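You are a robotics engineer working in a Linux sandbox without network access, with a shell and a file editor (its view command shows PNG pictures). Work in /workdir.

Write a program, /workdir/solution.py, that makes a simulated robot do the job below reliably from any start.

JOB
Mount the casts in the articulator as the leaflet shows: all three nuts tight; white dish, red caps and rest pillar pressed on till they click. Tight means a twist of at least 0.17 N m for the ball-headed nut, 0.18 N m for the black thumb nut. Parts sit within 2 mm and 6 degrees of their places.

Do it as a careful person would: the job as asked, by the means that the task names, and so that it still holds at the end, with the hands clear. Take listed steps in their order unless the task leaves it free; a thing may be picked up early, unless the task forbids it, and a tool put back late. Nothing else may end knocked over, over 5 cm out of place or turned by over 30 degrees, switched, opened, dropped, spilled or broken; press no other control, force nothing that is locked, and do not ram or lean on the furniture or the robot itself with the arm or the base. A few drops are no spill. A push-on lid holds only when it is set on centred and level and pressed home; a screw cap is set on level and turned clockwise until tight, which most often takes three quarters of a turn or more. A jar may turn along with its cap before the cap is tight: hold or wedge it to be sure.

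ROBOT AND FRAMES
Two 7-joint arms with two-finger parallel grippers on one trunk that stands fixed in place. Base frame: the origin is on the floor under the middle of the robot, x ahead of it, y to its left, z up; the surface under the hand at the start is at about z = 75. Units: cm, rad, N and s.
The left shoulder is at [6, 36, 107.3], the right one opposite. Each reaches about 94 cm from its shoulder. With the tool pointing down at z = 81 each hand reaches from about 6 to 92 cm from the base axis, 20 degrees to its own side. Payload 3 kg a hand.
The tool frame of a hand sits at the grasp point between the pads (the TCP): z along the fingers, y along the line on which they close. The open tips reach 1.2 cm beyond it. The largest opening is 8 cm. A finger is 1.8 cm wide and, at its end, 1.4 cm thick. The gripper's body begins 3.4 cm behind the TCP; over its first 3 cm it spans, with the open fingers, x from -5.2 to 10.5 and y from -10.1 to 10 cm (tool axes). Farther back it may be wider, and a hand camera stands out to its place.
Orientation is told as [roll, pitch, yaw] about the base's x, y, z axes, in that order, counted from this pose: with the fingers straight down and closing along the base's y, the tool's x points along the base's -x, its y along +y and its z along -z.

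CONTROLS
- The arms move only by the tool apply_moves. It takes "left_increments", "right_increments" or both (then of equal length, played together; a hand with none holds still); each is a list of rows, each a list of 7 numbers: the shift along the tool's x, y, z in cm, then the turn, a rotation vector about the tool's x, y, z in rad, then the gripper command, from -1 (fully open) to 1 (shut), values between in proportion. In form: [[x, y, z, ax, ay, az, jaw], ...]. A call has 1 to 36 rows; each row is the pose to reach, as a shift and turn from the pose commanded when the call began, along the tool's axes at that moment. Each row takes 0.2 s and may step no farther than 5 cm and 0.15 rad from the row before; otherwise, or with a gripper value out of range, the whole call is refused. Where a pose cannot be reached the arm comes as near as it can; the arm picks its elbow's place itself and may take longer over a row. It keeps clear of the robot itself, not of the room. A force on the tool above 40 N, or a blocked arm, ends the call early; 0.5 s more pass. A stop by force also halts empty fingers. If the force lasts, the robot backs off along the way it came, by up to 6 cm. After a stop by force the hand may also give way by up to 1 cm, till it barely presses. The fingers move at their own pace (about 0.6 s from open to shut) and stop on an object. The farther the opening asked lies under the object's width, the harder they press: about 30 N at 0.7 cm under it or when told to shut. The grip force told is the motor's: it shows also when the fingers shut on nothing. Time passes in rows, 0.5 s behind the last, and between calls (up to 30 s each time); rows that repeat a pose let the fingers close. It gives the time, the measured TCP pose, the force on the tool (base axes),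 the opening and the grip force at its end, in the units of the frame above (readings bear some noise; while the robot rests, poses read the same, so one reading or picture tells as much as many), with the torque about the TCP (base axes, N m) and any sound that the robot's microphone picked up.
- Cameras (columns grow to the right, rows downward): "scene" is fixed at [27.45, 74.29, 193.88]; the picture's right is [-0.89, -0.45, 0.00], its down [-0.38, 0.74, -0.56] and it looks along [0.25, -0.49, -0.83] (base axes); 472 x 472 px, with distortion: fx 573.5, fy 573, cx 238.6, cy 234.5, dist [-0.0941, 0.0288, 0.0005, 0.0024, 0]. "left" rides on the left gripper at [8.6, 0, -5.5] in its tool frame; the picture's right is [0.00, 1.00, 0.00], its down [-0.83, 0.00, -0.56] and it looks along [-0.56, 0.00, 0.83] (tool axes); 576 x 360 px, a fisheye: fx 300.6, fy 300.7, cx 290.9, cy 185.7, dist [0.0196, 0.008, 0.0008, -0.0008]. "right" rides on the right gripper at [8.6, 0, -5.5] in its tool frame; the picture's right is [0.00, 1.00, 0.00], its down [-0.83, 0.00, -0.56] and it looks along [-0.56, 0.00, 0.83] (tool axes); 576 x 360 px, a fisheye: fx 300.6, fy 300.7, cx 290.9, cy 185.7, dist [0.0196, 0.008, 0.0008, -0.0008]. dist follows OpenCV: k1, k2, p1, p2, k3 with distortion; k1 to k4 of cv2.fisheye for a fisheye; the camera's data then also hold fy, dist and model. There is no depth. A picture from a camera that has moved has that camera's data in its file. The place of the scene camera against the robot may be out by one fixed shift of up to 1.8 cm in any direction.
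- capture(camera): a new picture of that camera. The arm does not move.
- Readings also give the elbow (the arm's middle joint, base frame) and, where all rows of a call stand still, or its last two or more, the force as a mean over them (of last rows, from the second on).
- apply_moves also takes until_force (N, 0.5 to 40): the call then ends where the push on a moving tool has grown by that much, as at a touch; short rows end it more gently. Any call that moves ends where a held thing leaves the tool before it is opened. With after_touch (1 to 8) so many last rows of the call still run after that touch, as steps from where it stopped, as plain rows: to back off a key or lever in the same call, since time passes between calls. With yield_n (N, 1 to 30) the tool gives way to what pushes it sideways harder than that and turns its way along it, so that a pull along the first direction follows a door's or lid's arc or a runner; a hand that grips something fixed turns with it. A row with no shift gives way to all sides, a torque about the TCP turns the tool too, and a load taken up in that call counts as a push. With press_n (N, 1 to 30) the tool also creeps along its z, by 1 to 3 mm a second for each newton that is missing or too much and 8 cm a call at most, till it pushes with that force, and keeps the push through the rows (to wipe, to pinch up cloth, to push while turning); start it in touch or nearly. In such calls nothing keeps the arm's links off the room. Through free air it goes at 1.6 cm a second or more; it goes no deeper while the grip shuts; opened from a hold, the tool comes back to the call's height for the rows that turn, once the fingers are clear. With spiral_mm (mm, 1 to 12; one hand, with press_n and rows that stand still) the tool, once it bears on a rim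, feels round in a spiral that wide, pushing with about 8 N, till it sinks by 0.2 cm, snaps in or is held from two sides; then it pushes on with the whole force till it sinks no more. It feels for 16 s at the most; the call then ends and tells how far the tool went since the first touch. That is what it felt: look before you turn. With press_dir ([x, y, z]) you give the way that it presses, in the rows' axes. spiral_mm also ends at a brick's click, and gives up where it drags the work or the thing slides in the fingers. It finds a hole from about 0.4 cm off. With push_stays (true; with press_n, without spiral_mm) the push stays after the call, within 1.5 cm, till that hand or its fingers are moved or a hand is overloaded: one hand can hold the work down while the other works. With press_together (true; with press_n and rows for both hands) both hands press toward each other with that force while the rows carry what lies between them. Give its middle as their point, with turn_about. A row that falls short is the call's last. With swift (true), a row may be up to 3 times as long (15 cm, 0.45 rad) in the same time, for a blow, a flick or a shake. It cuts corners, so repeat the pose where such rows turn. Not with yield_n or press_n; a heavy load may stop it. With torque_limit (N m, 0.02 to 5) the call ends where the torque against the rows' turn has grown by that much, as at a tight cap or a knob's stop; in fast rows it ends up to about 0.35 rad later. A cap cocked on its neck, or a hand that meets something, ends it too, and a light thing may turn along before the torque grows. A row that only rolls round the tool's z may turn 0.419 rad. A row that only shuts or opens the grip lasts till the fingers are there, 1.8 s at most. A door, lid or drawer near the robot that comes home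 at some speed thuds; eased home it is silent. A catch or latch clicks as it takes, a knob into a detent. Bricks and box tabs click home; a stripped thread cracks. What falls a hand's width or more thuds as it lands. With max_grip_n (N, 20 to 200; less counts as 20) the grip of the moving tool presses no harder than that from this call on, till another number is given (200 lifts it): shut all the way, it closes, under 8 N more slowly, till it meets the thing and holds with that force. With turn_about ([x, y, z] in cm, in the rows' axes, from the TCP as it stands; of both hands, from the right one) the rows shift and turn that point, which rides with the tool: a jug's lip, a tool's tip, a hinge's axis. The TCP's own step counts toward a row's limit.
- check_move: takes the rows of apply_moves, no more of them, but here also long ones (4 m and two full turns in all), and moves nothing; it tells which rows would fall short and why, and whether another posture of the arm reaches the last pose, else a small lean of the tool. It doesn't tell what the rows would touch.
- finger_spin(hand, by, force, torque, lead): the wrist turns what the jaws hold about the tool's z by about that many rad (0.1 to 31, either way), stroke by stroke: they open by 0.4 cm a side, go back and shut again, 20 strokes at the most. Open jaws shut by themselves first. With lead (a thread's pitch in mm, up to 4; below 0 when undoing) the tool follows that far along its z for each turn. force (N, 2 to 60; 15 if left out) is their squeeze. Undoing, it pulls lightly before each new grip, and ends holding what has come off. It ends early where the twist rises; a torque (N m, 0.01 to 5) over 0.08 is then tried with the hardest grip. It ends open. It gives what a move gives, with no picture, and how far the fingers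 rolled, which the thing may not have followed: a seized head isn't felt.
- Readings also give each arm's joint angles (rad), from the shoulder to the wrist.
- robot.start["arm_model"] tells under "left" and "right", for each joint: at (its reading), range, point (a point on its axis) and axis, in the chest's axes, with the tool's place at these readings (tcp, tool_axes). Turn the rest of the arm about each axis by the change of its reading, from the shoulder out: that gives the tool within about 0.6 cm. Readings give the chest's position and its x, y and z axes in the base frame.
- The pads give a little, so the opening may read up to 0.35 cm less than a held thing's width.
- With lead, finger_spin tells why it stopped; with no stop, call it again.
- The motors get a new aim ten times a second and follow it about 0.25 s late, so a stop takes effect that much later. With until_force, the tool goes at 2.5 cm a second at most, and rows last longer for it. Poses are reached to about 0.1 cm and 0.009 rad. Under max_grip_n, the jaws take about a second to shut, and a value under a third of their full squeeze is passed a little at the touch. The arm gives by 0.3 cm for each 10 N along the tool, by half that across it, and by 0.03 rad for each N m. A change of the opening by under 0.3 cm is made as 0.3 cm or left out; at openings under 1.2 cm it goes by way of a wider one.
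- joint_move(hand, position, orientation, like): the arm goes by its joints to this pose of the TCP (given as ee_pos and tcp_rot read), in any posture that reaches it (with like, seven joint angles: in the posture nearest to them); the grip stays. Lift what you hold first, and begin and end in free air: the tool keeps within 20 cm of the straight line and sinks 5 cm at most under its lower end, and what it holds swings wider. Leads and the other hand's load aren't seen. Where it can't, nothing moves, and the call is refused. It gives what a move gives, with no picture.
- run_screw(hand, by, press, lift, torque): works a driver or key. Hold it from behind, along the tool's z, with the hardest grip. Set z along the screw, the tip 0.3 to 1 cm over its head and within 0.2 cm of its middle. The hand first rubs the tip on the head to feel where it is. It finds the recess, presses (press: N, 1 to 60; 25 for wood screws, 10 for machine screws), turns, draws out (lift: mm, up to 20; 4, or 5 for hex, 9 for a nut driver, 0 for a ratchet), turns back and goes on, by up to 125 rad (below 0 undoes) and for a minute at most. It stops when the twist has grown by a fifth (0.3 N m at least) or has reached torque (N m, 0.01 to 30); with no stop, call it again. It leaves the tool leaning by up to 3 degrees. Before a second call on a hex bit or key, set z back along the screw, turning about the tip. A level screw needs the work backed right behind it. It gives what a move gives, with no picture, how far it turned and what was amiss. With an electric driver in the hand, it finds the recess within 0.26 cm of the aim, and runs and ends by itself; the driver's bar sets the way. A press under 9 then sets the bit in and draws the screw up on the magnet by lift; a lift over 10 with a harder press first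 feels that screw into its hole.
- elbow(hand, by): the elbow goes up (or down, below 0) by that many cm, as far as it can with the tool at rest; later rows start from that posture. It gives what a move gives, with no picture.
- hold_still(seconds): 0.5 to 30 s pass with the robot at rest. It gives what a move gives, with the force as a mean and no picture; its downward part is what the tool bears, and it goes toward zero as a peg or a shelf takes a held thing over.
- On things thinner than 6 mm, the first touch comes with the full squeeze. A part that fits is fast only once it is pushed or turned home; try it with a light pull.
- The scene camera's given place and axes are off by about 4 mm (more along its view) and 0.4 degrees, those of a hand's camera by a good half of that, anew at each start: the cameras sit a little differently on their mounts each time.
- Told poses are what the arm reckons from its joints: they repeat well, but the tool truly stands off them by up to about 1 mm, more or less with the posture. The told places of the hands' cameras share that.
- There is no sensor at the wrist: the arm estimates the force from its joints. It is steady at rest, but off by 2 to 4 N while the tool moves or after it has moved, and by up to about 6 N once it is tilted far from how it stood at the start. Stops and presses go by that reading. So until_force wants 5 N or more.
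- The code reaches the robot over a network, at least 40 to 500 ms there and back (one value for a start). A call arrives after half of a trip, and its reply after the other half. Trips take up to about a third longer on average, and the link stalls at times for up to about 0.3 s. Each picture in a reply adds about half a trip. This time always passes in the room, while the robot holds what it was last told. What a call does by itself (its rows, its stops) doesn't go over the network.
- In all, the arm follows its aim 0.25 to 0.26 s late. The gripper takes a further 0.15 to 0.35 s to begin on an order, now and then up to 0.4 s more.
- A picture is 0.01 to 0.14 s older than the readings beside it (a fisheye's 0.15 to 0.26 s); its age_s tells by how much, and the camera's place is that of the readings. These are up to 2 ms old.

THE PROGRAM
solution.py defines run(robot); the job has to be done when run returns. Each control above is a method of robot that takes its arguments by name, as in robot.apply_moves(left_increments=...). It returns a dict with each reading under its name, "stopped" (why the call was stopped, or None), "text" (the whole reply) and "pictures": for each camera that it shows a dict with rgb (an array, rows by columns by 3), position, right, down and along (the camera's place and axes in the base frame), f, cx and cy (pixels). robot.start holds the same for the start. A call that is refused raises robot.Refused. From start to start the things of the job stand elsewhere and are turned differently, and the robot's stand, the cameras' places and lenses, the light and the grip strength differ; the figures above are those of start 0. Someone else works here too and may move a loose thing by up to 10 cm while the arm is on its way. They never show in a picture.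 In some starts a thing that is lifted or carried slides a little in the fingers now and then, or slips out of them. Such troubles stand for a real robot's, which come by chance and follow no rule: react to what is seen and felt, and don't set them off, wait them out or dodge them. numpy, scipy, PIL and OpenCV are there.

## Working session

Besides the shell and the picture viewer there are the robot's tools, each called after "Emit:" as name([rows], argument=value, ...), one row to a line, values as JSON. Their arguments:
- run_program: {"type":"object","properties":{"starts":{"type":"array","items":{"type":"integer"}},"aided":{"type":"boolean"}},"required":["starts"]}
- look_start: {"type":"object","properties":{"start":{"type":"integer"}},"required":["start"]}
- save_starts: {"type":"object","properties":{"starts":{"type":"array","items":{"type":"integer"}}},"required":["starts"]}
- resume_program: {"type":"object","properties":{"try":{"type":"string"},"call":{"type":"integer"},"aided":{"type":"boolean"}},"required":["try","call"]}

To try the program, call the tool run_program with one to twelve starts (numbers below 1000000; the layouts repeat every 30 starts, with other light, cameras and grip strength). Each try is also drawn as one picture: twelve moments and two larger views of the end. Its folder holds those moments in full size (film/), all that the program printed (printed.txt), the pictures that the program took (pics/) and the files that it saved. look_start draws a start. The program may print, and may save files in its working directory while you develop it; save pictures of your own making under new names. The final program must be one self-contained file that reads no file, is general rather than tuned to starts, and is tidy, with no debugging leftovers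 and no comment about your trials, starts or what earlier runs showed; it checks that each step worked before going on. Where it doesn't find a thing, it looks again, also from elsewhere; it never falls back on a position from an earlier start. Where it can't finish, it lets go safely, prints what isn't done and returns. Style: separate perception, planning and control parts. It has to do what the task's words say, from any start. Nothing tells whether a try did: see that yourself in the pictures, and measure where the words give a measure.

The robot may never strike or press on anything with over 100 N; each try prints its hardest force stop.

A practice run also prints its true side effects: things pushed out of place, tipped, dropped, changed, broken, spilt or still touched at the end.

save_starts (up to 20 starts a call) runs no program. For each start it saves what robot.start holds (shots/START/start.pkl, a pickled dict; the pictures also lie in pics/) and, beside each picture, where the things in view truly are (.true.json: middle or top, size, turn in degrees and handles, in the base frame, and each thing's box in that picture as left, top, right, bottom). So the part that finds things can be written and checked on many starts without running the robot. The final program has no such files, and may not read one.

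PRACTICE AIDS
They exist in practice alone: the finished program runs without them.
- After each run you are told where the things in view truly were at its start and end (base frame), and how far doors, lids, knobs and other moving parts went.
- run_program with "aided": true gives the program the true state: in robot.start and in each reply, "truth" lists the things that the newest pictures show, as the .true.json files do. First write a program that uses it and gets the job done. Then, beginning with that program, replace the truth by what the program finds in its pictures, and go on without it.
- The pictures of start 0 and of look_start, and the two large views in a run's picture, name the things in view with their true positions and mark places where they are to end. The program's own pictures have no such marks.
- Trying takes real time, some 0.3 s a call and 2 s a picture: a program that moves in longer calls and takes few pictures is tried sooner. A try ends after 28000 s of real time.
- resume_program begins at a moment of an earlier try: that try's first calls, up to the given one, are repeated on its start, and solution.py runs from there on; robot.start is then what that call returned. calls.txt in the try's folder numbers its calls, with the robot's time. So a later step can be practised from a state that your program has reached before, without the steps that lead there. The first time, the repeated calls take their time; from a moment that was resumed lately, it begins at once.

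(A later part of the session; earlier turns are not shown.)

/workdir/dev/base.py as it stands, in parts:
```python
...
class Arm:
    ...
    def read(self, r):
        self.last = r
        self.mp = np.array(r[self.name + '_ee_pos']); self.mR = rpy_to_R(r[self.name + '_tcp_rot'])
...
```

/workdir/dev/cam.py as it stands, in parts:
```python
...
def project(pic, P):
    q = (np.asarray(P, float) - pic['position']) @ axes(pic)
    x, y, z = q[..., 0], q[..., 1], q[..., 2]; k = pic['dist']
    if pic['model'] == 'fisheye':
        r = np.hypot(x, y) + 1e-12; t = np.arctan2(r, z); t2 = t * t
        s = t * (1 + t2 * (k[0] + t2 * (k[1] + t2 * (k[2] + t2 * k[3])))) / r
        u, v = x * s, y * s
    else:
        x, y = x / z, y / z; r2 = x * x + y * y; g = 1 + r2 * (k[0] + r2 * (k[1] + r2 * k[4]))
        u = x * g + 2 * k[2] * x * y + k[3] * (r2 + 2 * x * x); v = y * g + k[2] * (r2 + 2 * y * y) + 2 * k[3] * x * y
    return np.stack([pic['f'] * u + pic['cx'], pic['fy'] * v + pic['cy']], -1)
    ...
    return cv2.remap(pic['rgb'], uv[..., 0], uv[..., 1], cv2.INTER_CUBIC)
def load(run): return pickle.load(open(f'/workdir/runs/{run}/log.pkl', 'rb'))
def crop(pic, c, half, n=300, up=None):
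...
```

View /workdir/view/a.png

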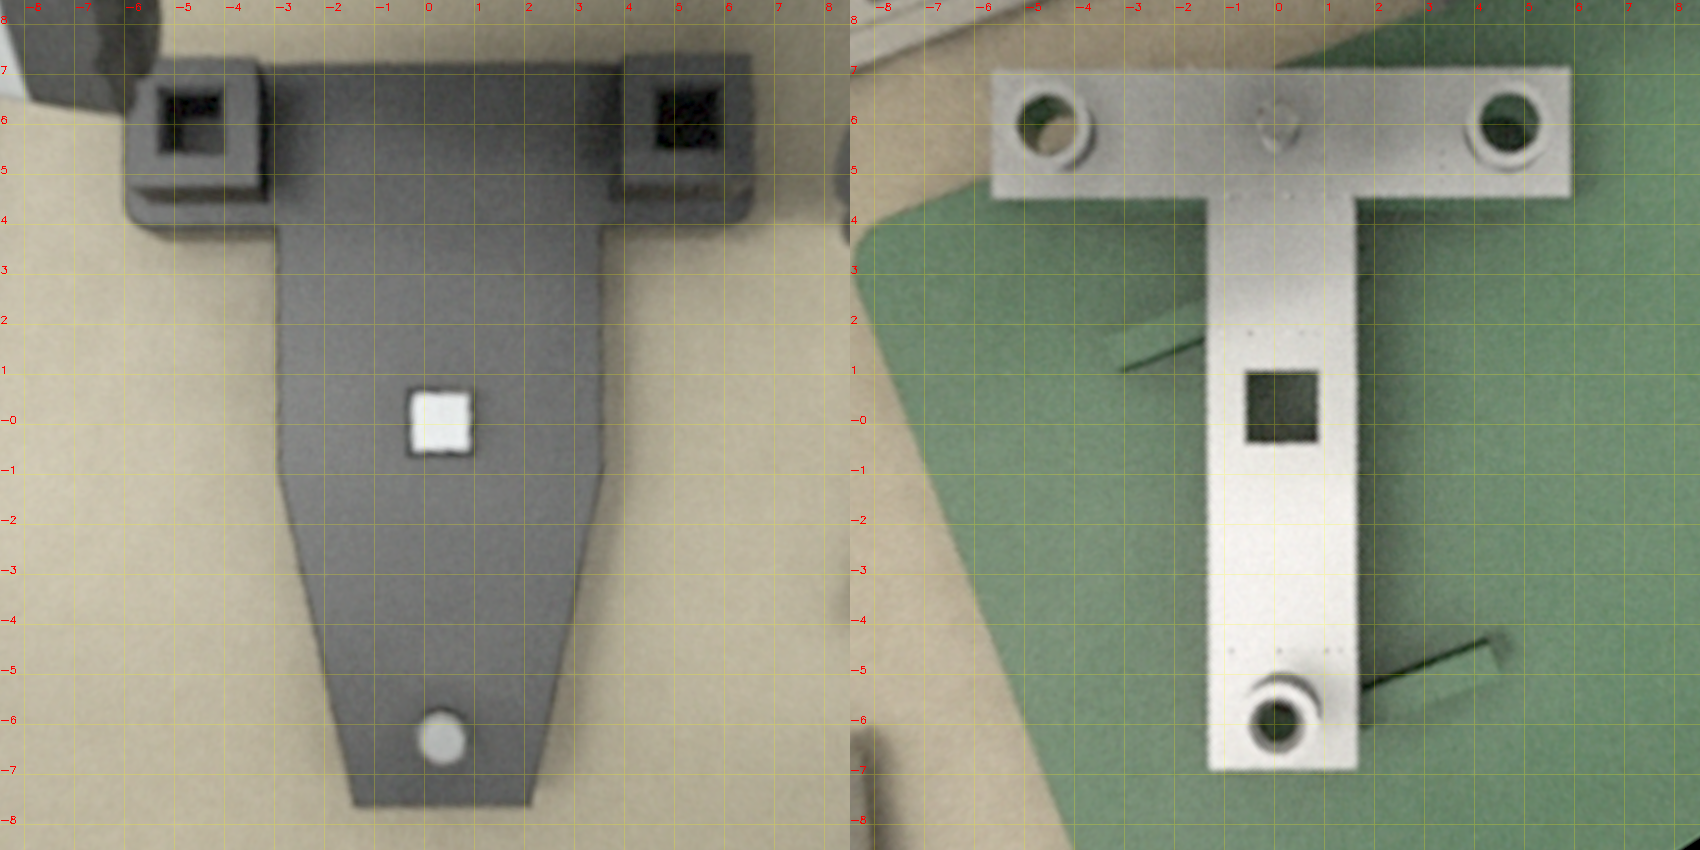

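```bash
mkdir -p /workdir/src; cd /workdir/src; cat > 10_geometry.py <<'E'
# =============================================================================
# Geometry. Lengths are in cm; a pose is a 4 x 4 matrix.
# =============================================================================

UP = np.array([0.0, 0.0, 1.0])
DOWN = np.diag([-1.0, 1.0, -1.0])       # tool axes with the fingers straight down
DEG = np.pi / 180


def unit(v):
    v = np.asarray(v, float)
    return v / (np.linalg.norm(v, axis=-1, keepdims=True) + 1e-12)


def turn(vector):
    return Rotation.from_rotvec(np.asarray(vector, float)).as_matrix()


def turn_of(matrix):
    return Rotation.from_matrix(matrix[:3, :3]).as_rotvec()


def about_z(angle):
    c, s = np.cos(angle), np.sin(angle)
    return np.array([[c, -s, 0], [s, c, 0], [0, 0, 1.0]])


def about_y(angle):
    c, s = np.cos(angle), np.sin(angle)
    return np.array([[c, 0, s], [0, 1.0, 0], [-s, 0, c]])


def pose_at(position, axes=None):
    pose = np.eye(4)
    pose[:3, 3] = position
    if axes is not None:
        pose[:3, :3] = axes
    return pose


def inverse(pose):
    return pose_at(-pose[:3, :3].T @ pose[:3, 3], pose[:3, :3].T)


def apply(pose, points):
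    return np.asarray(points, float) @ pose[:3, :3].T + pose[:3, 3]


def shifted(pose, shift):
    return pose_at(pose[:3, 3] + shift, pose[:3, :3])


def turned_about(pose, axes, point):
    """The pose after the rotation `axes` about a point of the room."""
    return pose_at(point + axes @ (pose[:3, 3] - point), axes @ pose[:3, :3])


def turn_between(a, b):
    """The shortest rotation that takes direction a to direction b."""
    axis = np.cross(a, b)
    sine = np.linalg.norm(axis)
    if sine < 1e-9:
        return np.eye(3) if np.dot(a, b) > 0 else turn(np.pi * unit(np.cross(a, [0.6, 0.7, 0.1])))
    return turn(axis / sine * np.arctan2(sine, np.dot(a, b)))


def wrap(angle, period=2 * np.pi):
    return (angle + period / 2) % period - period / 2


def yaw_of(pose):
    return np.arctan2(pose[1, 0] - pose[0, 1], pose[0, 0] + pose[1, 1])


def tilt_of(pose):
    return np.arccos(np.clip(pose[2, 2], -1, 1))


def gap_between(a, b):
    """Distance and angle between two poses."""
    return np.linalg.norm(a[:3, 3] - b[:3, 3]), np.linalg.norm(turn_of(a[:3, :3].T @ b[:3, :3]))


def blend(a, b, share):
    spin = turn_of(a[:3, :3].T @ b[:3, :3])
    return pose_at(a[:3, 3] + share * (b[:3, 3] - a[:3, 3]), a[:3, :3] @ turn(share * spin))


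def tool_pose(position, yaw=0.0, pitch=0.0):
    """A tool that points down; with a pitch above 0 its camera side is raised."""
    return pose_at(position, about_z(yaw) @ about_y(pitch) @ DOWN)


def rectangle(half_x, half_y, x=0.0, y=0.0):
    return np.array([[-1, -1], [1, -1], [1, 1], [-1, 1]]) * [half_x, half_y] + [x, y]


def circle(radius, x=0.0, y=0.0, sides=24):
    angle = np.arange(sides) * 2 * np.pi / sides
    return radius * np.stack([np.cos(angle), np.sin(angle)], 1) + [x, y]


def mirrored(half):
    """A whole outline from its half at x > 0."""
    half = np.asarray(half, float)
    return np.vstack([half, half[::-1] * [-1, 1]])


def at_height(outline, z):
    return np.column_stack([outline, np.full(len(outline), z)])


class Solids:
    """A union of convex bodies, each given by its corner points."""

    def __init__(self, bodies):
        planes = [np.unique(ConvexHull(b).equations.round(5), axis=0) for b in bodies]
        self.planes = np.vstack(planes).astype(np.float32)
        self.first = np.cumsum([0] + [len(p) for p in planes[:-1]])

    def _heights(self, points):
        return np.asarray(points, np.float32) @ self.planes[:, :3].T + self.planes[:, 3]

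    def distance(self, points):
        """Never more than the true distance of each point; below 0 inside."""
        return np.maximum.reduceat(self._heights(points), self.first, axis=1).min(1)

    def hide(self, points, eye, shrink=0.02):
        """Which of the points a body hides from the eye."""
        near, far = self._heights(points) + shrink, self._heights(eye) + shrink
        with np.errstate(divide='ignore', invalid='ignore'):
            cut = near / (near - far)
        enter = np.maximum.reduceat(np.where(near > 0, np.where(far > 0, 2, cut), 0), self.first, axis=1)
        leave = np.minimum.reduceat(np.where((near <= 0) & (far > 0), cut, 1), self.first, axis=1)
        return (enter < leave).any(1)


class Shape:
    """A part's form: convex bodies, and sample points on the edges that a picture shows of it."""

    def __init__(self, spacing=0.2):
        self.spacing = spacing
        self.bodies, self.flanks, self.balls = [], [], []
        self.points, self.tangents = np.zeros((0, 3)), np.zeros((0, 3))

    def _sample(self, points, tangents):
        self.points = np.vstack([self.points, points])
        self.tangents = np.vstack([self.tangents, unit(np.broadcast_to(tangents, np.shape(points)))])

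    def _steps(self, length, margin=0.0):
        count = max(1, int((length - 2 * margin) / self.spacing + 0.377))
        return (margin + (np.arange(count) + 0.5) / count * (length - 2 * margin)) / length

    def line(self, a, b):
        a, b = np.asarray(a, float), np.asarray(b, float)
        length = np.linalg.norm(b - a)
        self._sample(a + self._steps(length, min(0.06, length / 4))[:, None] * (b - a), b - a)
        return self

    def loop(self, outline, z):
        corners = at_height(outline, z)
        for a, b in zip(corners, np.roll(corners, -1, 0)):
            self.line(a, b)
        return self

    def curve(self, outline, z):
        corners = at_height(outline, z)
        self._sample(corners[1:-1], corners[2:] - corners[:-2])
        return self

    def ring(self, radius, z, x=0.0, y=0.0):
        angle = 2 * np.pi * self._steps(2 * np.pi * radius)
        out = np.stack([np.cos(angle), np.sin(angle), 0 * angle], 1)
        self._sample(radius * out + [x, y, z], np.cross(UP, out))
        return self

    def body(self, outline, low, high, top=None):
        self.bodies.append(np.vstack([at_height(outline, low), at_height(outline if top is None else top, high)]))
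        return self

    def prism(self, outline, low, high, top=None):
        """A convex body with all its edges; `top` is the upper outline where it tapers."""
        top = outline if top is None else top
        for a, b in zip(at_height(outline, low), at_height(top, high)):
            self.line(a, b)
        return self.body(outline, low, high, top).loop(outline, low).loop(top, high)

    def round(self, radius, low, high, x=0.0, y=0.0, top=None, rims=(True, True)):
        """A cylinder or, with the upper radius `top`, a cone."""
        top = radius if top is None else top
        for drawn, r, z in zip(rims, (radius, top), (low, high)):
            if drawn:
                self.ring(r, z, x, y)
        for share in self._steps(high - low, min(0.05, (high - low) / 4)):
            self.flanks.append([x, y, low + share * (high - low), radius + share * (top - radius),
                                (top - radius) / (high - low)])
        return self.body(circle(radius, x, y), low, high, circle(top, x, y))

    def ball(self, radius, z):
        self.balls.append((np.array([0, 0, z]), radius))
        rings = [at_height(circle(radius * np.cos(a), sides=10), z + radius * np.sin(a))
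                 for a in np.radians([-75, -45, -15, 15, 45, 75])]
        self.bodies.append(np.vstack(rings))
        return self

    @cached_property
    def solids(self):
        return Solids(self.bodies)

    @cached_property
    def corners(self):
        return np.vstack(self.bodies)

    @cached_property
    def middle(self):
        return (self.corners.min(0) + self.corners.max(0)) / 2

    @cached_property
    def radius(self):
        return np.linalg.norm(self.corners - self.middle, axis=1).max()

    def edges_from(self, eye):
        """Points and tangents of all sharp edges and of the round bodies' outlines as seen from the eye."""
        points, tangents = [self.points], [self.tangents]
        if self.flanks:
            x, y, z, radius, slope = np.array(self.flanks).T
            bearing = np.arctan2(eye[1] - y, eye[0] - x)
            cosine = (radius + slope * (eye[2] - z)) / (np.hypot(eye[0] - x, eye[1] - y) + 1e-9)
            real = np.abs(cosine) < 0.98
            for side in (-1, 1):
                angle = bearing + side * np.arccos(np.clip(cosine, -1, 1))
                c, s = np.cos(angle), np.sin(angle)
                points.append(np.stack([x + radius * c, y + radius * s, z], 1)[real])
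                tangents.append(unit(np.stack([slope * c, slope * s, 1 + 0 * c], 1))[real])
        for centre, radius in self.balls:
            view, share = unit(eye - centre), radius / np.linalg.norm(eye - centre)
            out = at_height(circle(1.0, sides=20), 0) @ turn_between(UP, view).T
            points.append(centre + radius * (share * view + np.sqrt(1 - share ** 2) * out))
            tangents.append(np.cross(view, out))
        return np.vstack(points), np.vstack(tangents)


E
cat > 00_head.py <<'E'
"""Mounts two dental casts in an articulator, in the twelve steps of its leaflet."""

from dataclasses import dataclass, field
from functools import cached_property, lru_cache

import cv2
import numpy as np
from scipy import ndimage
from scipy.spatial import ConvexHull
from scipy.spatial.transform import Rotation


E
cat > 30_camera.py <<'E'
# =============================================================================
# Perception: pictures, and the fit of a shape's edges to them
# =============================================================================

class Picture:
    """A picture of a hand's fisheye camera, with the tool's pose and opening at that moment."""

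    def __init__(self, data, tool, opening, mount_error):
        self.rgb = np.asarray(data['rgb'], np.float32)
        self.focal, self.centre = np.array([data['f'], data['fy']]), np.array([data['cx'], data['cy']])
        self.distortion = np.asarray(data['dist'], float)
        axes = Rotation.from_matrix(np.stack([data['right'], data['down'], data['along']], 1)).as_matrix()
        self.told, self.tool, self.opening = pose_at(data['position'], axes), tool, opening
        self.correct(mount_error)

    def correct(self, mount_error):
        self.pose = self.told @ mount_error
        self.eye = self.pose[:3, 3]

    def _stretch(self, angle):
        k, a = self.distortion, angle * angle
        return 1 + a * (k[0] + a * (k[1] + a * (k[2] + a * k[3])))

    def project(self, points):
        local = (np.asarray(points, float) - self.eye) @ self.pose[:3, :3]
        radius = np.hypot(local[..., 0], local[..., 1]) + 1e-12
        angle = np.arctan2(radius, local[..., 2])
        return local[..., :2] * (angle * self._stretch(angle) / radius)[..., None] * self.focal + self.centre

    def rays(self, pixels):
        flat = (np.asarray(pixels, float) - self.centre) / self.focal
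        angle = radius = np.hypot(flat[..., 0], flat[..., 1]) + 1e-12
        for _ in range(6):
            angle = radius / self._stretch(angle)
        local = np.concatenate([flat * (np.sin(angle) / radius)[..., None], np.cos(angle)[..., None]], -1)
        return local @ self.pose[:3, :3].T

    def on_level(self, pixels, z):
        rays = self.rays(pixels)
        return self.eye + rays * ((z - self.eye[2]) / np.minimum(rays[..., 2], -1e-3))[..., None]

    @cached_property
    def clear(self):
        """1 where the picture shows the room, 0 on the hand itself and on the border."""
        mask = np.zeros(self.rgb.shape[:2], np.uint8)
        mask[3:-3, 3:-3] = 1
        for body in finger_bodies(self.opening):
            rim = np.vstack([body + s * (np.roll(body, k, 0) - body) for s in (0, 0.25, 0.5) for k in (1, 4)])
            outline = cv2.convexHull(np.round(self.project(apply(self.tool, rim))).astype(np.int32))
            cv2.fillConvexPoly(mask, outline, 0)
        mask[-PALM_ROWS:] = 0
        return cv2.erode(mask, np.ones((3, 3), np.uint8)).astype(np.float32)

    @cached_property
    def smooth(self):
        return cv2.GaussianBlur(self.rgb, (0, 0), 0.6)

    @staticmethod
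    def sample(image, pixels):
        pixels = np.asarray(pixels, np.float32)
        grid = pixels.reshape(len(pixels), -1, 2)
        values = cv2.remap(image, grid[..., 0], grid[..., 1], cv2.INTER_LINEAR, borderMode=cv2.BORDER_REPLICATE)
        return values.reshape(pixels.shape[:-1] + image.shape[2:])


class EdgeSearch:
    """The visible edge points of a shape in a picture, and the contrast along the normal of each."""

    STEP = 0.5

    def __init__(self, shape, pose, picture, reach, blockers=(), limit=400):
        self.picture = picture
        eye = apply(inverse(pose), picture.eye)
        points, tangents = shape.edges_from(eye)
        index = np.arange(len(points))[::len(points) // (2 * limit) + 1]
        index = index[~shape.solids.hide(points[index], eye)]
        self.possible = len(index)
        if len(index):
            index = index[picture.sample(picture.clear, picture.project(apply(pose, points[index]))) > 0.99]
        for other, other_pose in blockers:
            back = inverse(other_pose)
            if len(index):
                index = index[~other.solids.hide(apply(back @ pose, points[index]), apply(back, picture.eye))]
        self.index, self.local = index, points[index]
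        self.count = len(index)
        if self.count:
            self._measure(apply(pose, self.local), tangents[index] @ pose[:3, :3].T, reach)

    def _measure(self, points, tangents, reach):
        picture = self.picture
        self.pixels = picture.project(points)
        slopes = (picture.project(points[:, None] + 0.01 * np.eye(3)) - self.pixels[:, None]) / 0.01
        along = unit(np.einsum('nk,nkj->nj', tangents, slopes))
        self.normals = along[:, ::-1] * [1, -1]
        self.gradient = np.einsum('nkj,nj->nk', slopes, self.normals)
        offsets = np.arange(-reach - 1, reach + 1.01, self.STEP)
        line = self.pixels[:, None] + offsets[:, None] * self.normals[:, None]
        colour = sum(picture.sample(picture.smooth, line + s * along[:, None]) for s in (-1.3, 0, 1.3)) / 3
        change, mean = colour[:, 2:] - colour[:, :-2], colour[:, 1:-1]
        size = np.linalg.norm(mean, axis=2) + 1e-6
        shade = (change * mean).sum(2) / size
        tint = np.maximum((change * change).sum(2) - shade ** 2, 0)
        contrast = np.sqrt(shade ** 2 + 4 * tint) * (picture.sample(picture.clear, line[:, 1:-1]) > 0.5)
        before, here, after = contrast[:, :-2], contrast[:, 1:-1], contrast[:, 2:]
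        peak = (here > before) & (here >= after) & (before > 0) & (after > 0)
        bend = np.minimum(before - 2 * here + after, -1e-6)
        self.offsets = offsets[2:-2] + self.STEP * np.clip(0.5 * (before - after) / bend, -0.5, 0.5)
        relative = (here / (size[:, 1:-1] + 60)) ** 2
        self.strength = np.where(peak, relative / (relative + 0.045 ** 2), 0)

    def match(self, pose, spread):
        """For the shape at this pose: each point's place, its miss in pixels, and the quality of its match."""
        points = apply(pose, self.local)
        moved = ((self.picture.project(points) - self.pixels) * self.normals).sum(1)
        miss = self.offsets - moved[:, None]
        quality = self.strength / (1 + (miss / spread) ** 2) ** 2
        rows, best = np.arange(self.count), (quality * self.strength).argmax(1)
        return points, miss[rows, best], quality[rows, best]


@dataclass
class Fit:
    pose: np.ndarray
    score: float            # share of the visible edge points that lie on an edge of the picture
    seen: float             # share of the shape's front edges that the pictures can show
    scores: tuple = ()      # the score in each picture


def belief(position, rotation, axes=None):
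    """The information matrix of a pose known to these standard deviations (cm, rad) along the axes."""
    frame = np.kron(np.eye(2), np.eye(3) if axes is None else axes)
    sigma = np.concatenate([np.broadcast_to(position, 3), np.broadcast_to(rotation, 3)])
    return frame @ np.diag(1.0 / sigma ** 2) @ frame.T


PIXEL_NOISE = 0.6
COARSE = ((12, (8, 8, 6, 5)), (8, (5, 4, 3)), (5, (3, 2, 1.5)))
FINE = ((6, (3, 2.5, 2)), (4, (1.5, 1.2, 1.0)), (3, (1.0, 1.0)))


def fit_shape(shape, guess, pictures, prior, blockers=(), schedule=FINE, anchor=None, limit=400):
    """Moves the shape from the guess till its edges lie on those of the pictures."""
    pose, anchor = guess, guess if anchor is None else anchor
    searches = []
    for reach, spreads in schedule:
        searches = [EdgeSearch(shape, pose, p, reach, blockers, limit) for p in pictures]
        for spread in spreads:
            pivot = apply(pose, shape.middle)
            drift = np.concatenate([pivot - apply(anchor, shape.middle), turn_of(pose[:3, :3] @ anchor[:3, :3].T)])
            normal, pull = prior.copy(), -prior @ drift
            for search in searches:
                if search.count:
                    points, miss, quality = search.match(pose, spread)
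                    rows = np.hstack([search.gradient, np.cross(points - pivot, search.gradient)])
                    weighted = rows * (quality / (PIXEL_NOISE * spread) ** 2)[:, None]
                    normal += weighted.T @ rows
                    pull += weighted.T @ miss
            step = np.linalg.solve(normal, pull)
            pose = shifted(turned_about(pose, turn(step[3:]), pivot), step[:3])
    support = [s.match(pose, 1.8)[2].sum() if s.count else 0.0 for s in searches]
    count = sum(s.count for s in searches)
    return Fit(pose, sum(support) / (count + 5), count / (1 + sum(s.possible for s in searches)),
               tuple(v / (s.count + 5) for v, s in zip(support, searches)))


def calibrate(shape, pose, pictures, prior, mount_error):
    """Finds how the camera truly sits on its hand, from pictures of one shape taken from different sides."""
    for reach, spreads in COARSE[1:] + FINE:
        searches = [s for s in (EdgeSearch(shape, pose, p, reach) for p in pictures) if s.count]
        for spread in spreads:
            pivot = apply(pose, shape.middle)
            normal = np.zeros((12, 12))
            normal[:6, :6], normal[6:, 6:] = prior, belief(0.25, 0.004)
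            pull = -normal @ np.concatenate([np.zeros(6), mount_error[:3, 3], turn_of(mount_error)])
            for search in searches:
                points, miss, quality = search.match(pose, spread)
                slope, camera = search.gradient, search.picture.pose
                rows = np.hstack([slope, np.cross(points - pivot, slope), -slope @ camera[:3, :3],
                                  -np.cross(points - camera[:3, 3], slope) @ camera[:3, :3]])
                weighted = rows * (quality / (5 * PIXEL_NOISE * spread) ** 2)[:, None]
                normal += weighted.T @ rows
                pull += weighted.T @ miss
            step = np.linalg.solve(normal, pull)
            pose = shifted(turned_about(pose, turn(step[3:6]), pivot), step[:3])
            mount_error = mount_error @ pose_at(step[6:9], turn(step[9:]))
            for picture in pictures:
                picture.correct(mount_error)
    return mount_error, pose


E
cat > 20_parts.py <<'E'
PALM_ROWS = 12

def finger_bodies(opening):
    """The fingers as convex bodies in the tool's axes."""
    bodies = []
    for side in (-1, 1):
        def band(inner, outer, half_x):
            return rectangle(half_x, (outer - inner) / 2, 0, side * (opening + inner + outer) / 2)
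        pad, wrist = band(0, 1.5, 0.92), band(1.2, 3.2, 1.1)
        for (lower, low), (upper, high) in (((pad, 1.27), (pad, -0.55)), ((band(0.8, 1.6, 0.92), -0.3), (wrist, -2.3)),
                                            ((wrist, -2.3), (wrist, -3.6))):
            bodies.append(np.vstack([at_height(lower, low), at_height(upper, high)]))
    return bodies
E
cd ../dev; cat > lib.py <<'E'
"""loads the source parts into one namespace for offline work"""
import glob, pickle, sys
for _f in sorted(glob.glob('/workdir/src/*.py')): exec(compile(open(_f).read(), _f, 'exec'), globals())
def gam(im, g=0.7): return np.clip(255 * (np.clip(im, 0, 255) / 255.) ** g, 0, 255).astype(np.uint8)
def oldpics(run, err=None):
    out = []
    for p in pickle.load(open(f'/workdir/runs/{run}/log.pkl', 'rb')):
        q = Picture(p, pose_at(p['tcp'], p['R']), p['width'], np.eye(4) if err is None else err[p['hand']]); q.tag, q.hand, q.truth = p['tag'], p['hand'], p['truth']; out.append(q)
    return out
def overlay(pic, items, n=400, half=None, blockers=(), centre=None, mask=False):
    """crop around the first item with the models' edge points; items: [(shape, pose)]"""
    if centre is None: centre = apply(items[0][1], items[0][0].middle)
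    half = half or items[0][0].radius * 1.15
    c = pic.project(centre); h = half * 300 / np.linalg.norm(centre - pic.eye); s = n / (2 * h)
    M = np.array([[s, 0, n / 2 - s * c[0]], [0, s, n / 2 - s * c[1]]])
    src = pic.rgb * (0.7 + 0.3 * pic.clear[..., None]) if mask else pic.rgb
    im = np.ascontiguousarray(gam(cv2.warpAffine(src, M, (n, n), flags=cv2.INTER_CUBIC))[..., ::-1])
    for k, (shape, pose) in enumerate(items):
        e = EdgeSearch(shape, pose, pic, 3, list(blockers) + items[:k] + items[k + 1:])
        if not e.count: continue
        q = e.match(pose, 1.8)[2]
        for uv, w in zip(e.pixels * s + M[:, 2], q):
            cv2.circle(im, tuple(int(v) for v in np.round(uv * 8)), 9, (0, 255, 0) if w > 0.35 else (255, 0, 255), -1, cv2.LINE_AA, 3)
    return np.ascontiguousarray(im[::-1, ::-1])
def label(im, text): cv2.putText(im, str(text), (3, 14), 0, .45, (0, 0, 0), 3); cv2.putText(im, str(text), (3, 14), 0, .45, (0, 255, 255), 1); return im
def sheet(ims, cols, path='/workdir/view/a.png'):
    ims = list(ims)
    while len(ims) % cols: ims.append(np.zeros_like(ims[0]))
    cv2.imwrite(path, np.vstack([np.hstack(ims[i:i + cols]) for i in range(0, len(ims), cols)]))
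def plane_view(pic, pose, z, half, res, step=1):
    import cam
    n = int(2 * half / res); X, Y = np.meshgrid((np.arange(n) + .5) * res - half, half - (np.arange(n) + .5) * res)
    im = pic.sample(pic.rgb, pic.project(apply(pose, np.stack([X, Y, 0 * X + z], -1))))
    return cam.grid(np.ascontiguousarray(gam(im)[..., ::-1]), -half, -half, res, step, True)
def side_view(pic, pose, half, res, zc):
    import cam
    d = apply(inverse(pose), pic.eye); ex = unit(np.cross(UP, d * [1, 1, 0]))
    n = int(2 * half / res); X, Y = np.meshgrid((np.arange(n) + .5) * res - half, zc + half - (np.arange(n) + .5) * res)
    im = pic.sample(pic.rgb, pic.project(apply(pose, X[..., None] * ex + Y[..., None] * UP)))
    return cam.grid(np.ascontiguousarray(gam(im)[..., ::-1]), -half, -zc - half, res, .5, True)
def refine_dims(build, dims, sets, free=None, rounds=7, verbose=True, sig=0.15):
    """sets: list of dict(pose, pics, prior[, blockers]); refines dims and poses together"""
    free = list(dims) if free is None else free; d0 = dict(dims); dims = dict(dims); anchors = [s['pose'].copy() for s in sets]
    for it in range(rounds):
        spread = [4, 3, 2, 1.5, 1.2, 1, 1, 1, 1, 1][it]; shape = build(**dims); alts = [build(**{**dims, k: dims[k] + 1e-4}) for k in free]
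        n = len(free); N = np.zeros((n + 6 * len(sets),) * 2); b = np.zeros(len(N)); N[:n, :n] = np.eye(n) / sig ** 2; b[:n] = -np.array([dims[k] - d0[k] for k in free]) / sig ** 2; sc = []
        for j, s in enumerate(sets):
            pose = s['pose']; pivot = apply(pose, shape.middle); sl = slice(n + 6 * j, n + 6 * j + 6); N[sl, sl] += s['prior']
            b[sl] -= s['prior'] @ np.concatenate([pose[:3, 3] - anchors[j][:3, 3], turn_of(pose[:3, :3] @ anchors[j][:3, :3].T)])
            for pic in s['pics']:
                e = EdgeSearch(shape, pose, pic, 6, s.get('blockers', ()), limit=5000)
                if not e.count: continue
                P, miss, q = e.match(pose, spread); eye = apply(inverse(pose), pic.eye); J = np.zeros((e.count, len(N))); base = shape.edges_from(eye)[0]
                for k, a in enumerate(alts):
                    pts = a.edges_from(eye)[0]
                    if len(pts) == len(base): J[:, k] = (((pts - base)[e.index] / 1e-4) @ pose[:3, :3].T * e.gradient).sum(1)
                J[:, sl] = np.hstack([e.gradient, np.cross(P - pivot, e.gradient)]); W = J * (q / (0.6 * spread) ** 2)[:, None]; N += W.T @ J; b += W.T @ miss; sc.append(q.mean())
        x = np.linalg.solve(N, b)
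        for k, v in zip(free, x): dims[k] += v
        for j, s in enumerate(sets):
            st = x[n + 6 * j:n + 6 * j + 6]; s['pose'] = shifted(turned_about(s['pose'], turn(st[3:]), apply(s['pose'], shape.middle)), st[:3])
    if verbose: print(build.__name__, {k: round(float(v), 3) for k, v in dims.items()}, np.round(np.mean(sc), 2))
    return dims
E
cat > meas1.py <<'E'
from lib import *
def lower(nose=-7.8,nw=1.8,wy=-1.0,ww=3.3,by=3.9,back=7.3,bw=6.4,t=1.4,sx=4.6,sy=5.6,so=1.25,si=0.62,st=3.1,kb=0.68,kt=0.58,kh=1.9,py=-6.2,pr=0.5,ph=2.0):
    s=Shape()
    half=[(nw,nose),(ww,wy),(ww,by),(bw-.6,by),(bw-.18,by+.18),(bw,by+.6),(bw,back-.6),(bw-.18,back-.18),(bw-.6,back)]
    s.loop(mirrored(half),0).loop(mirrored(half),t).body(mirrored(half[:3]),0,t).body(mirrored(half[3:]),0,t)
    for x in (-sx,sx): s.prism(rectangle(so,so,x,sy),t,st).loop(rectangle(si,si,x,sy),st)
    s.prism(rectangle(kb,kb),t,kh,rectangle(kt,kt)).round(pr,t,ph,0,py)
    return s
import inspect
def defaults(f): return {k:v.default for k,v in inspect.signature(f).parameters.items()}
if __name__=='__main__':
    dims=defaults(lower); errs={}; sets=[]
    for run,c,yaw in (('006_start3',(64.6,8.6),-80),('006_start12',(62.4,8.3),-77)):
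        pics=[p for p in oldpics(run) if p.tag[0]=='lower articulator frame']
        sets.append(dict(pose=pose_at([*c,75],about_z(yaw*DEG))@pose_at([0,.25,0]),pics=pics,prior=belief([1,1,.001],[1e-4,1e-4,.1]),err=np.eye(4)))
    for it in range(4):
        for s in sets:
            s['err'],s['pose']=calibrate(lower(**dims),s['pose'],s['pics'],s['prior'],s['err'])
            print(s['err'][:3,3].round(3),(turn_of(s['err'])/DEG).round(2),apply(s['pose'],[0,-.25,0]).round(2),round(yaw_of(s['pose'])/DEG,2))
        dims=refine_dims(lower,dims,sets)
    sheet([overlay(p,[(lower(**dims),sets[0]['pose'])],640,8.5,mask=True) for p in sets[0]['pics']],2)
    pickle.dump([s['err'] for s in sets],open('err_left.pkl','wb'))
E
time python3 meas1.py
```

```text
[ 0.228  0.081 -0.374] [-0.12  0.11  0.02] [64.6   8.58 75.  ] -79.71
[ 0.202 -0.226 -0.025] [-0.05  0.08  0.03] [62.35  8.23 75.  ] -77.3
lower {'nose': -7.78, 'nw': 1.767, 'wy': -0.995, 'ww': 3.257, 'by': 3.934, 'back': 7.301, 'bw': 6.424, 't': 1.445, 'sx': 4.632, 'sy': 5.651, 'so': 1.204, 'si': 0.616, 'st': 2.975, 'kb': 0.66, 'kt': 0.548, 'kh': 2.102, 'py': -6.236, 'pr': 0.429, 'ph': 2.069} 0.54
[ 0.229  0.077 -0.371] [-0.15  0.11  0.02] [64.57  8.58 75.  ] -79.78
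[ 0.206 -0.243 -0.019] [-0.1   0.07  0.03] [62.33  8.22 75.  ] -77.38
lower {'nose': -7.776, 'nw': 1.764, 'wy': -1.001, 'ww': 3.254, 'by': 3.935, 'back': 7.298, 'bw': 6.422, 't': 1.451, 'sx': 4.632, 'sy': 5.65, 'so': 1.204, 'si': 0.614, 'st': 2.976, 'kb': 0.659, 'kt': 0.548, 'kh': 2.102, 'py': -6.238, 'pr': 0.426, 'ph': 2.07} 0.54
[ 0.23   0.078 -0.37 ] [-0.15  0.11  0.02] [64.58  8.59 75.  ] -79.79
[ 0.206 -0.238 -0.02 ] [-0.1   0.07  0.04] [62.33  8.22 75.  ] -77.39
lower {'nose': -7.775, 'nw': 1.762, 'wy': -1.001, 'ww': 3.252, 'by': 3.935, 'back': 7.296, 'bw': 6.42, 't': 1.455, 'sx': 4.631, 'sy': 5.649, 'so': 1.204, 'si': 0.614, 'st': 2.979, 'kb': 0.659, 'kt': 0.548, 'kh': 2.104, 'py': -6.237, 'pr': 0.426, 'ph': 2.072} 0.54
[ 0.229  0.079 -0.37 ] [-0.15  0.11  0.02] [64.58  8.59 75.  ] -79.78
[ 0.205 -0.235 -0.021] [-0.09  0.07  0.04] [62.33  8.22 75.  ] -77.4
lower {'nose': -7.775, 'nw': 1.758, 'wy': -1.007, 'ww': 3.251, 'by': 3.935, 'back': 7.295, 'bw': 6.42, 't': 1.458, 'sx': 4.63, 'sy': 5.647, 'so': 1.204, 'si': 0.614, 'st': 2.981, 'kb': 0.659, 'kt': 0.548, 'kh': 2.106, 'py': -6.236, 'pr': 0.427, 'ph': 2.073} 0.54
real	0m4.574s
user	0m4.123s
sys	0m0.523s
```

View /workdir/view/a.png

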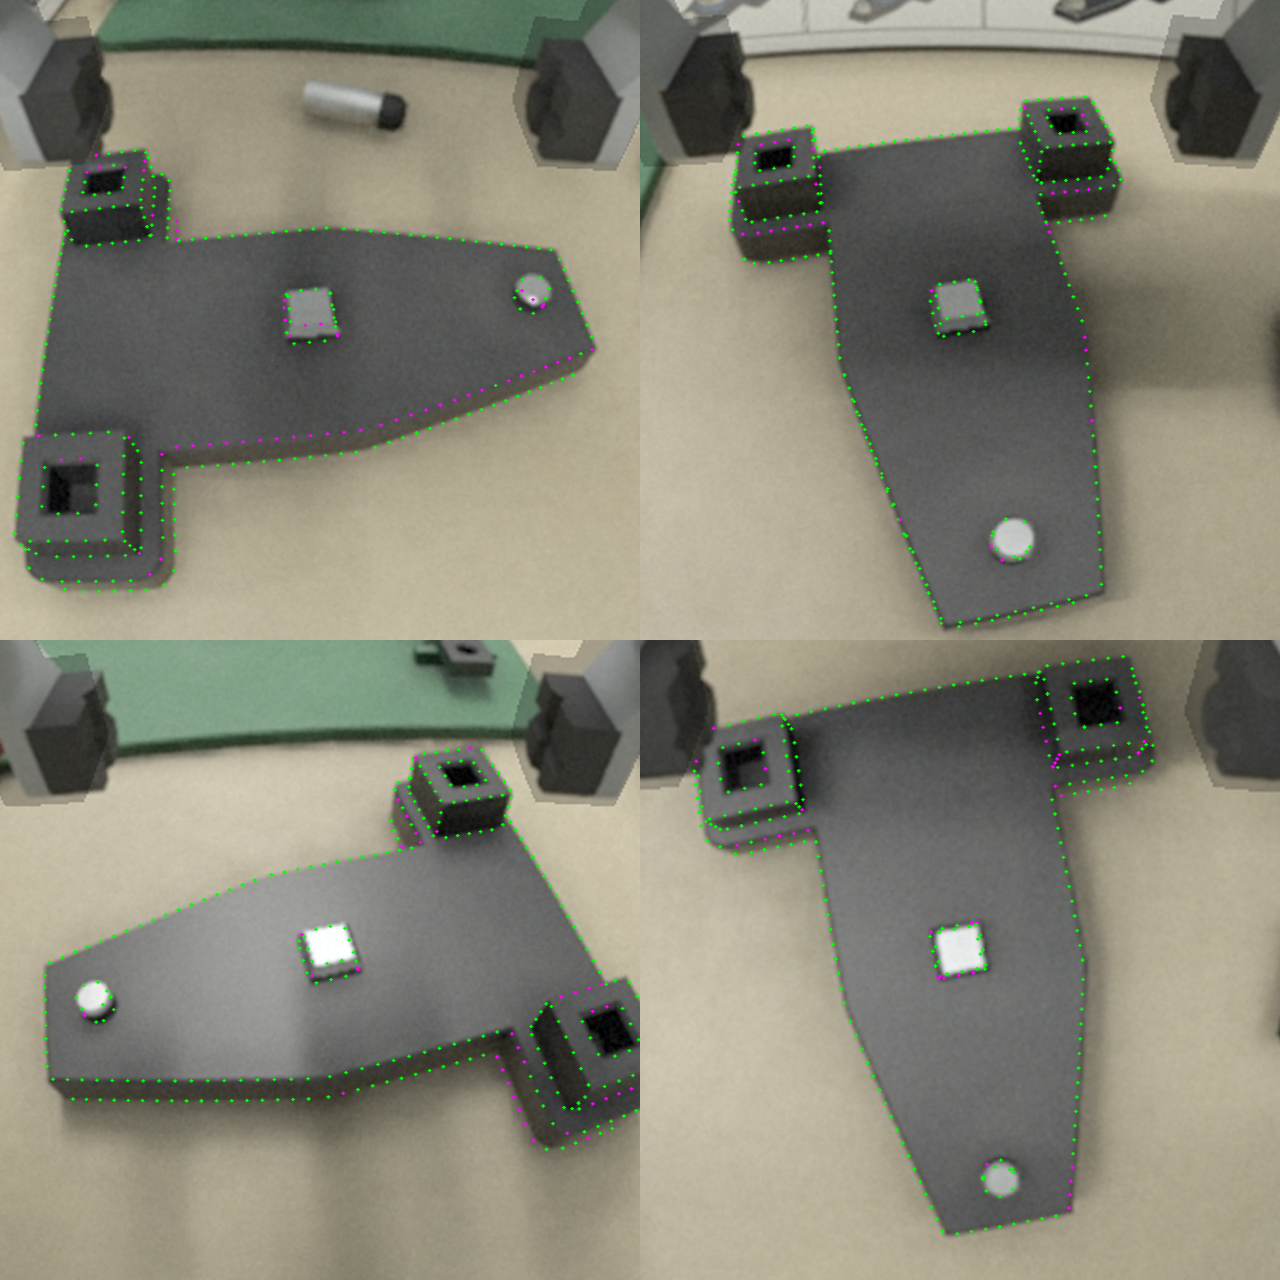

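```bash
cd /workdir/dev; cat > meas2.py <<'E'
from lib import *
from meas1 import defaults
def lower(nose=-7.8,nw=1.76,wy=-1.0,ww=3.25,by=3.93,back=7.3,bw=6.4,t=1.58,sx=4.6,sy=5.6,so=1.2,si=0.62,st=3.1,kb=0.66,kt=0.55,kh=2.2,py=-6.2,pr=0.45,ph=2.2,z0=0.1):
    s=Shape()
    half=[(nw,nose),(ww,wy),(ww,by),(bw-.6,by),(bw-.18,by+.18),(bw,by+.6),(bw,back-.6),(bw-.18,back-.18),(bw-.6,back)]
    s.loop(mirrored(half),z0).loop(mirrored(half),t).body(mirrored(half[:3]),z0,t).body(mirrored(half[3:]),z0,t)
    for x in (-sx,sx): s.prism(rectangle(so,so,x,sy),t,st).loop(rectangle(si,si,x,sy),st)
    s.prism(rectangle(kb,kb),t,kh,rectangle(kt,kt)).round(pr,t,ph,0,py)
    return s
def upper(nose=-7.4,w=1.5,by=4.25,back=6.9,bw=5.9,t=1.0,sx=4.6,sy=5.6,ro=0.85,ri=0.6,rh=1.4,k=0.72,py=-6.2,bo=0.75,bi=0.42,bh=2.0,pr=0.4,ph=1.8):
    s=Shape(); half=[(w,nose),(w,by),(bw,by),(bw,back)]
    s.loop(mirrored(half),0).loop(mirrored(half),t).body(mirrored(half[:2]),0,t).body(mirrored(half[2:]),0,t).loop(rectangle(k,k),t)
    for x in (-sx,sx): s.round(ro,t,rh,x,sy).ring(ri,rh,x,sy)
    return s.round(bo,t,bh,0,py).ring(bi,bh,0,py).round(pr,t,ph,0,sy)
if __name__=='__main__':
    errs={}
    for f,name,hand,poses,fix in ((lower,'lower articulator frame','left',((64.6,8.6,75,-80),(62.4,8.3,75,-77)),['st']),(upper,'upper articulator frame','right',((68.9,-15.1,76.6,-111),(64.6,-15.5,76.6,-84)),['bh'])):
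        dims=defaults(f); sets=[]
        for run,c in zip(('006_start3','006_start12'),poses):
            pics=[p for p in oldpics(run) if p.tag[0]==name]
            sets.append(dict(pose=pose_at(c[:3],about_z(c[3]*DEG))@pose_at([0,.25,0]),pics=pics,prior=belief([1,1,.001],[1e-4,1e-4,.1]),err=np.eye(4),run=run))
        for it in range(10):
            for s in sets: s['err'],s['pose']=calibrate(f(**dims),s['pose'],s['pics'],s['prior'],s['err'])
            dims=refine_dims(f,dims,sets,[k for k in dims if k not in fix],verbose=it==9)
        for s in sets:
            print(s['err'][:3,3].round(3),(turn_of(s['err'])/DEG).round(2),apply(s['pose'],[0,-.25,0]).round(2),round(yaw_of(s['pose'])/DEG,2)); errs.setdefault(s['run'],{})[hand]=s['err']
    pickle.dump(errs,open('errs.pkl','wb'))
    P=oldpics('006_start3',errs['006_start3']); ims=[]
    for i,c,yaw,z in ((27,(62.8,34,75.8),-90,2.2),(31,(49.6,21,75.8),79,1.1),(35,(58.1,55,75),-88,2.6)):
        ims.append(plane_view(P[i],pose_at(c,about_z(yaw*DEG)),z,3.5,7/560))
    for i,c,yaw in ((24,(62.8,34,75.8),-90),(52,(64,-41.7,75),0),(32,(58.1,55,75),-88)):
        ims.append(side_view(P[i],pose_at(c,about_z(yaw*DEG)),3.5,7/560,1.8))
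    sheet([i[:559,:559] for i in ims],3)
E
time python3 meas2.py
```

```text
lower {'nose': -7.763, 'nw': 1.814, 'wy': -1.006, 'ww': 3.3, 'by': 3.923, 'back': 7.323, 'bw': 6.413, 't': 1.507, 'sx': 4.609, 'sy': 5.645, 'so': 1.197, 'si': 0.622, 'st': 3.1, 'kb': 0.652, 'kt': 0.544, 'kh': 2.217, 'py': -6.211, 'pr': 0.416, 'ph': 2.193, 'z0': 0.304} 0.57
[ 0.236  0.156 -0.402] [-0.07  0.12 -0.02] [64.58  8.57 74.99] -79.62
[ 0.202 -0.157 -0.057] [-0.03  0.11  0.02] [62.33  8.21 75.  ] -77.26
upper {'nose': -7.408, 'w': 1.514, 'by': 4.274, 'back': 6.898, 'bw': 5.906, 't': 0.952, 'sx': 4.596, 'sy': 5.599, 'ro': 0.845, 'ri': 0.601, 'rh': 1.449, 'k': 0.752, 'py': -6.2, 'bo': 0.796, 'bi': 0.366, 'bh': 2.0, 'pr': 0.396, 'ph': 1.659} 0.66
[ 0.139 -0.034 -0.175] [0.13 0.07 0.05] [ 68.85 -15.12  76.59] -110.94
[-0.234  0.175  0.066] [-0.01 -0.1  -0.09] [ 64.58 -15.57  76.59] -83.82
real	0m15.526s
user	0m15.268s
sys	0m0.452s
```

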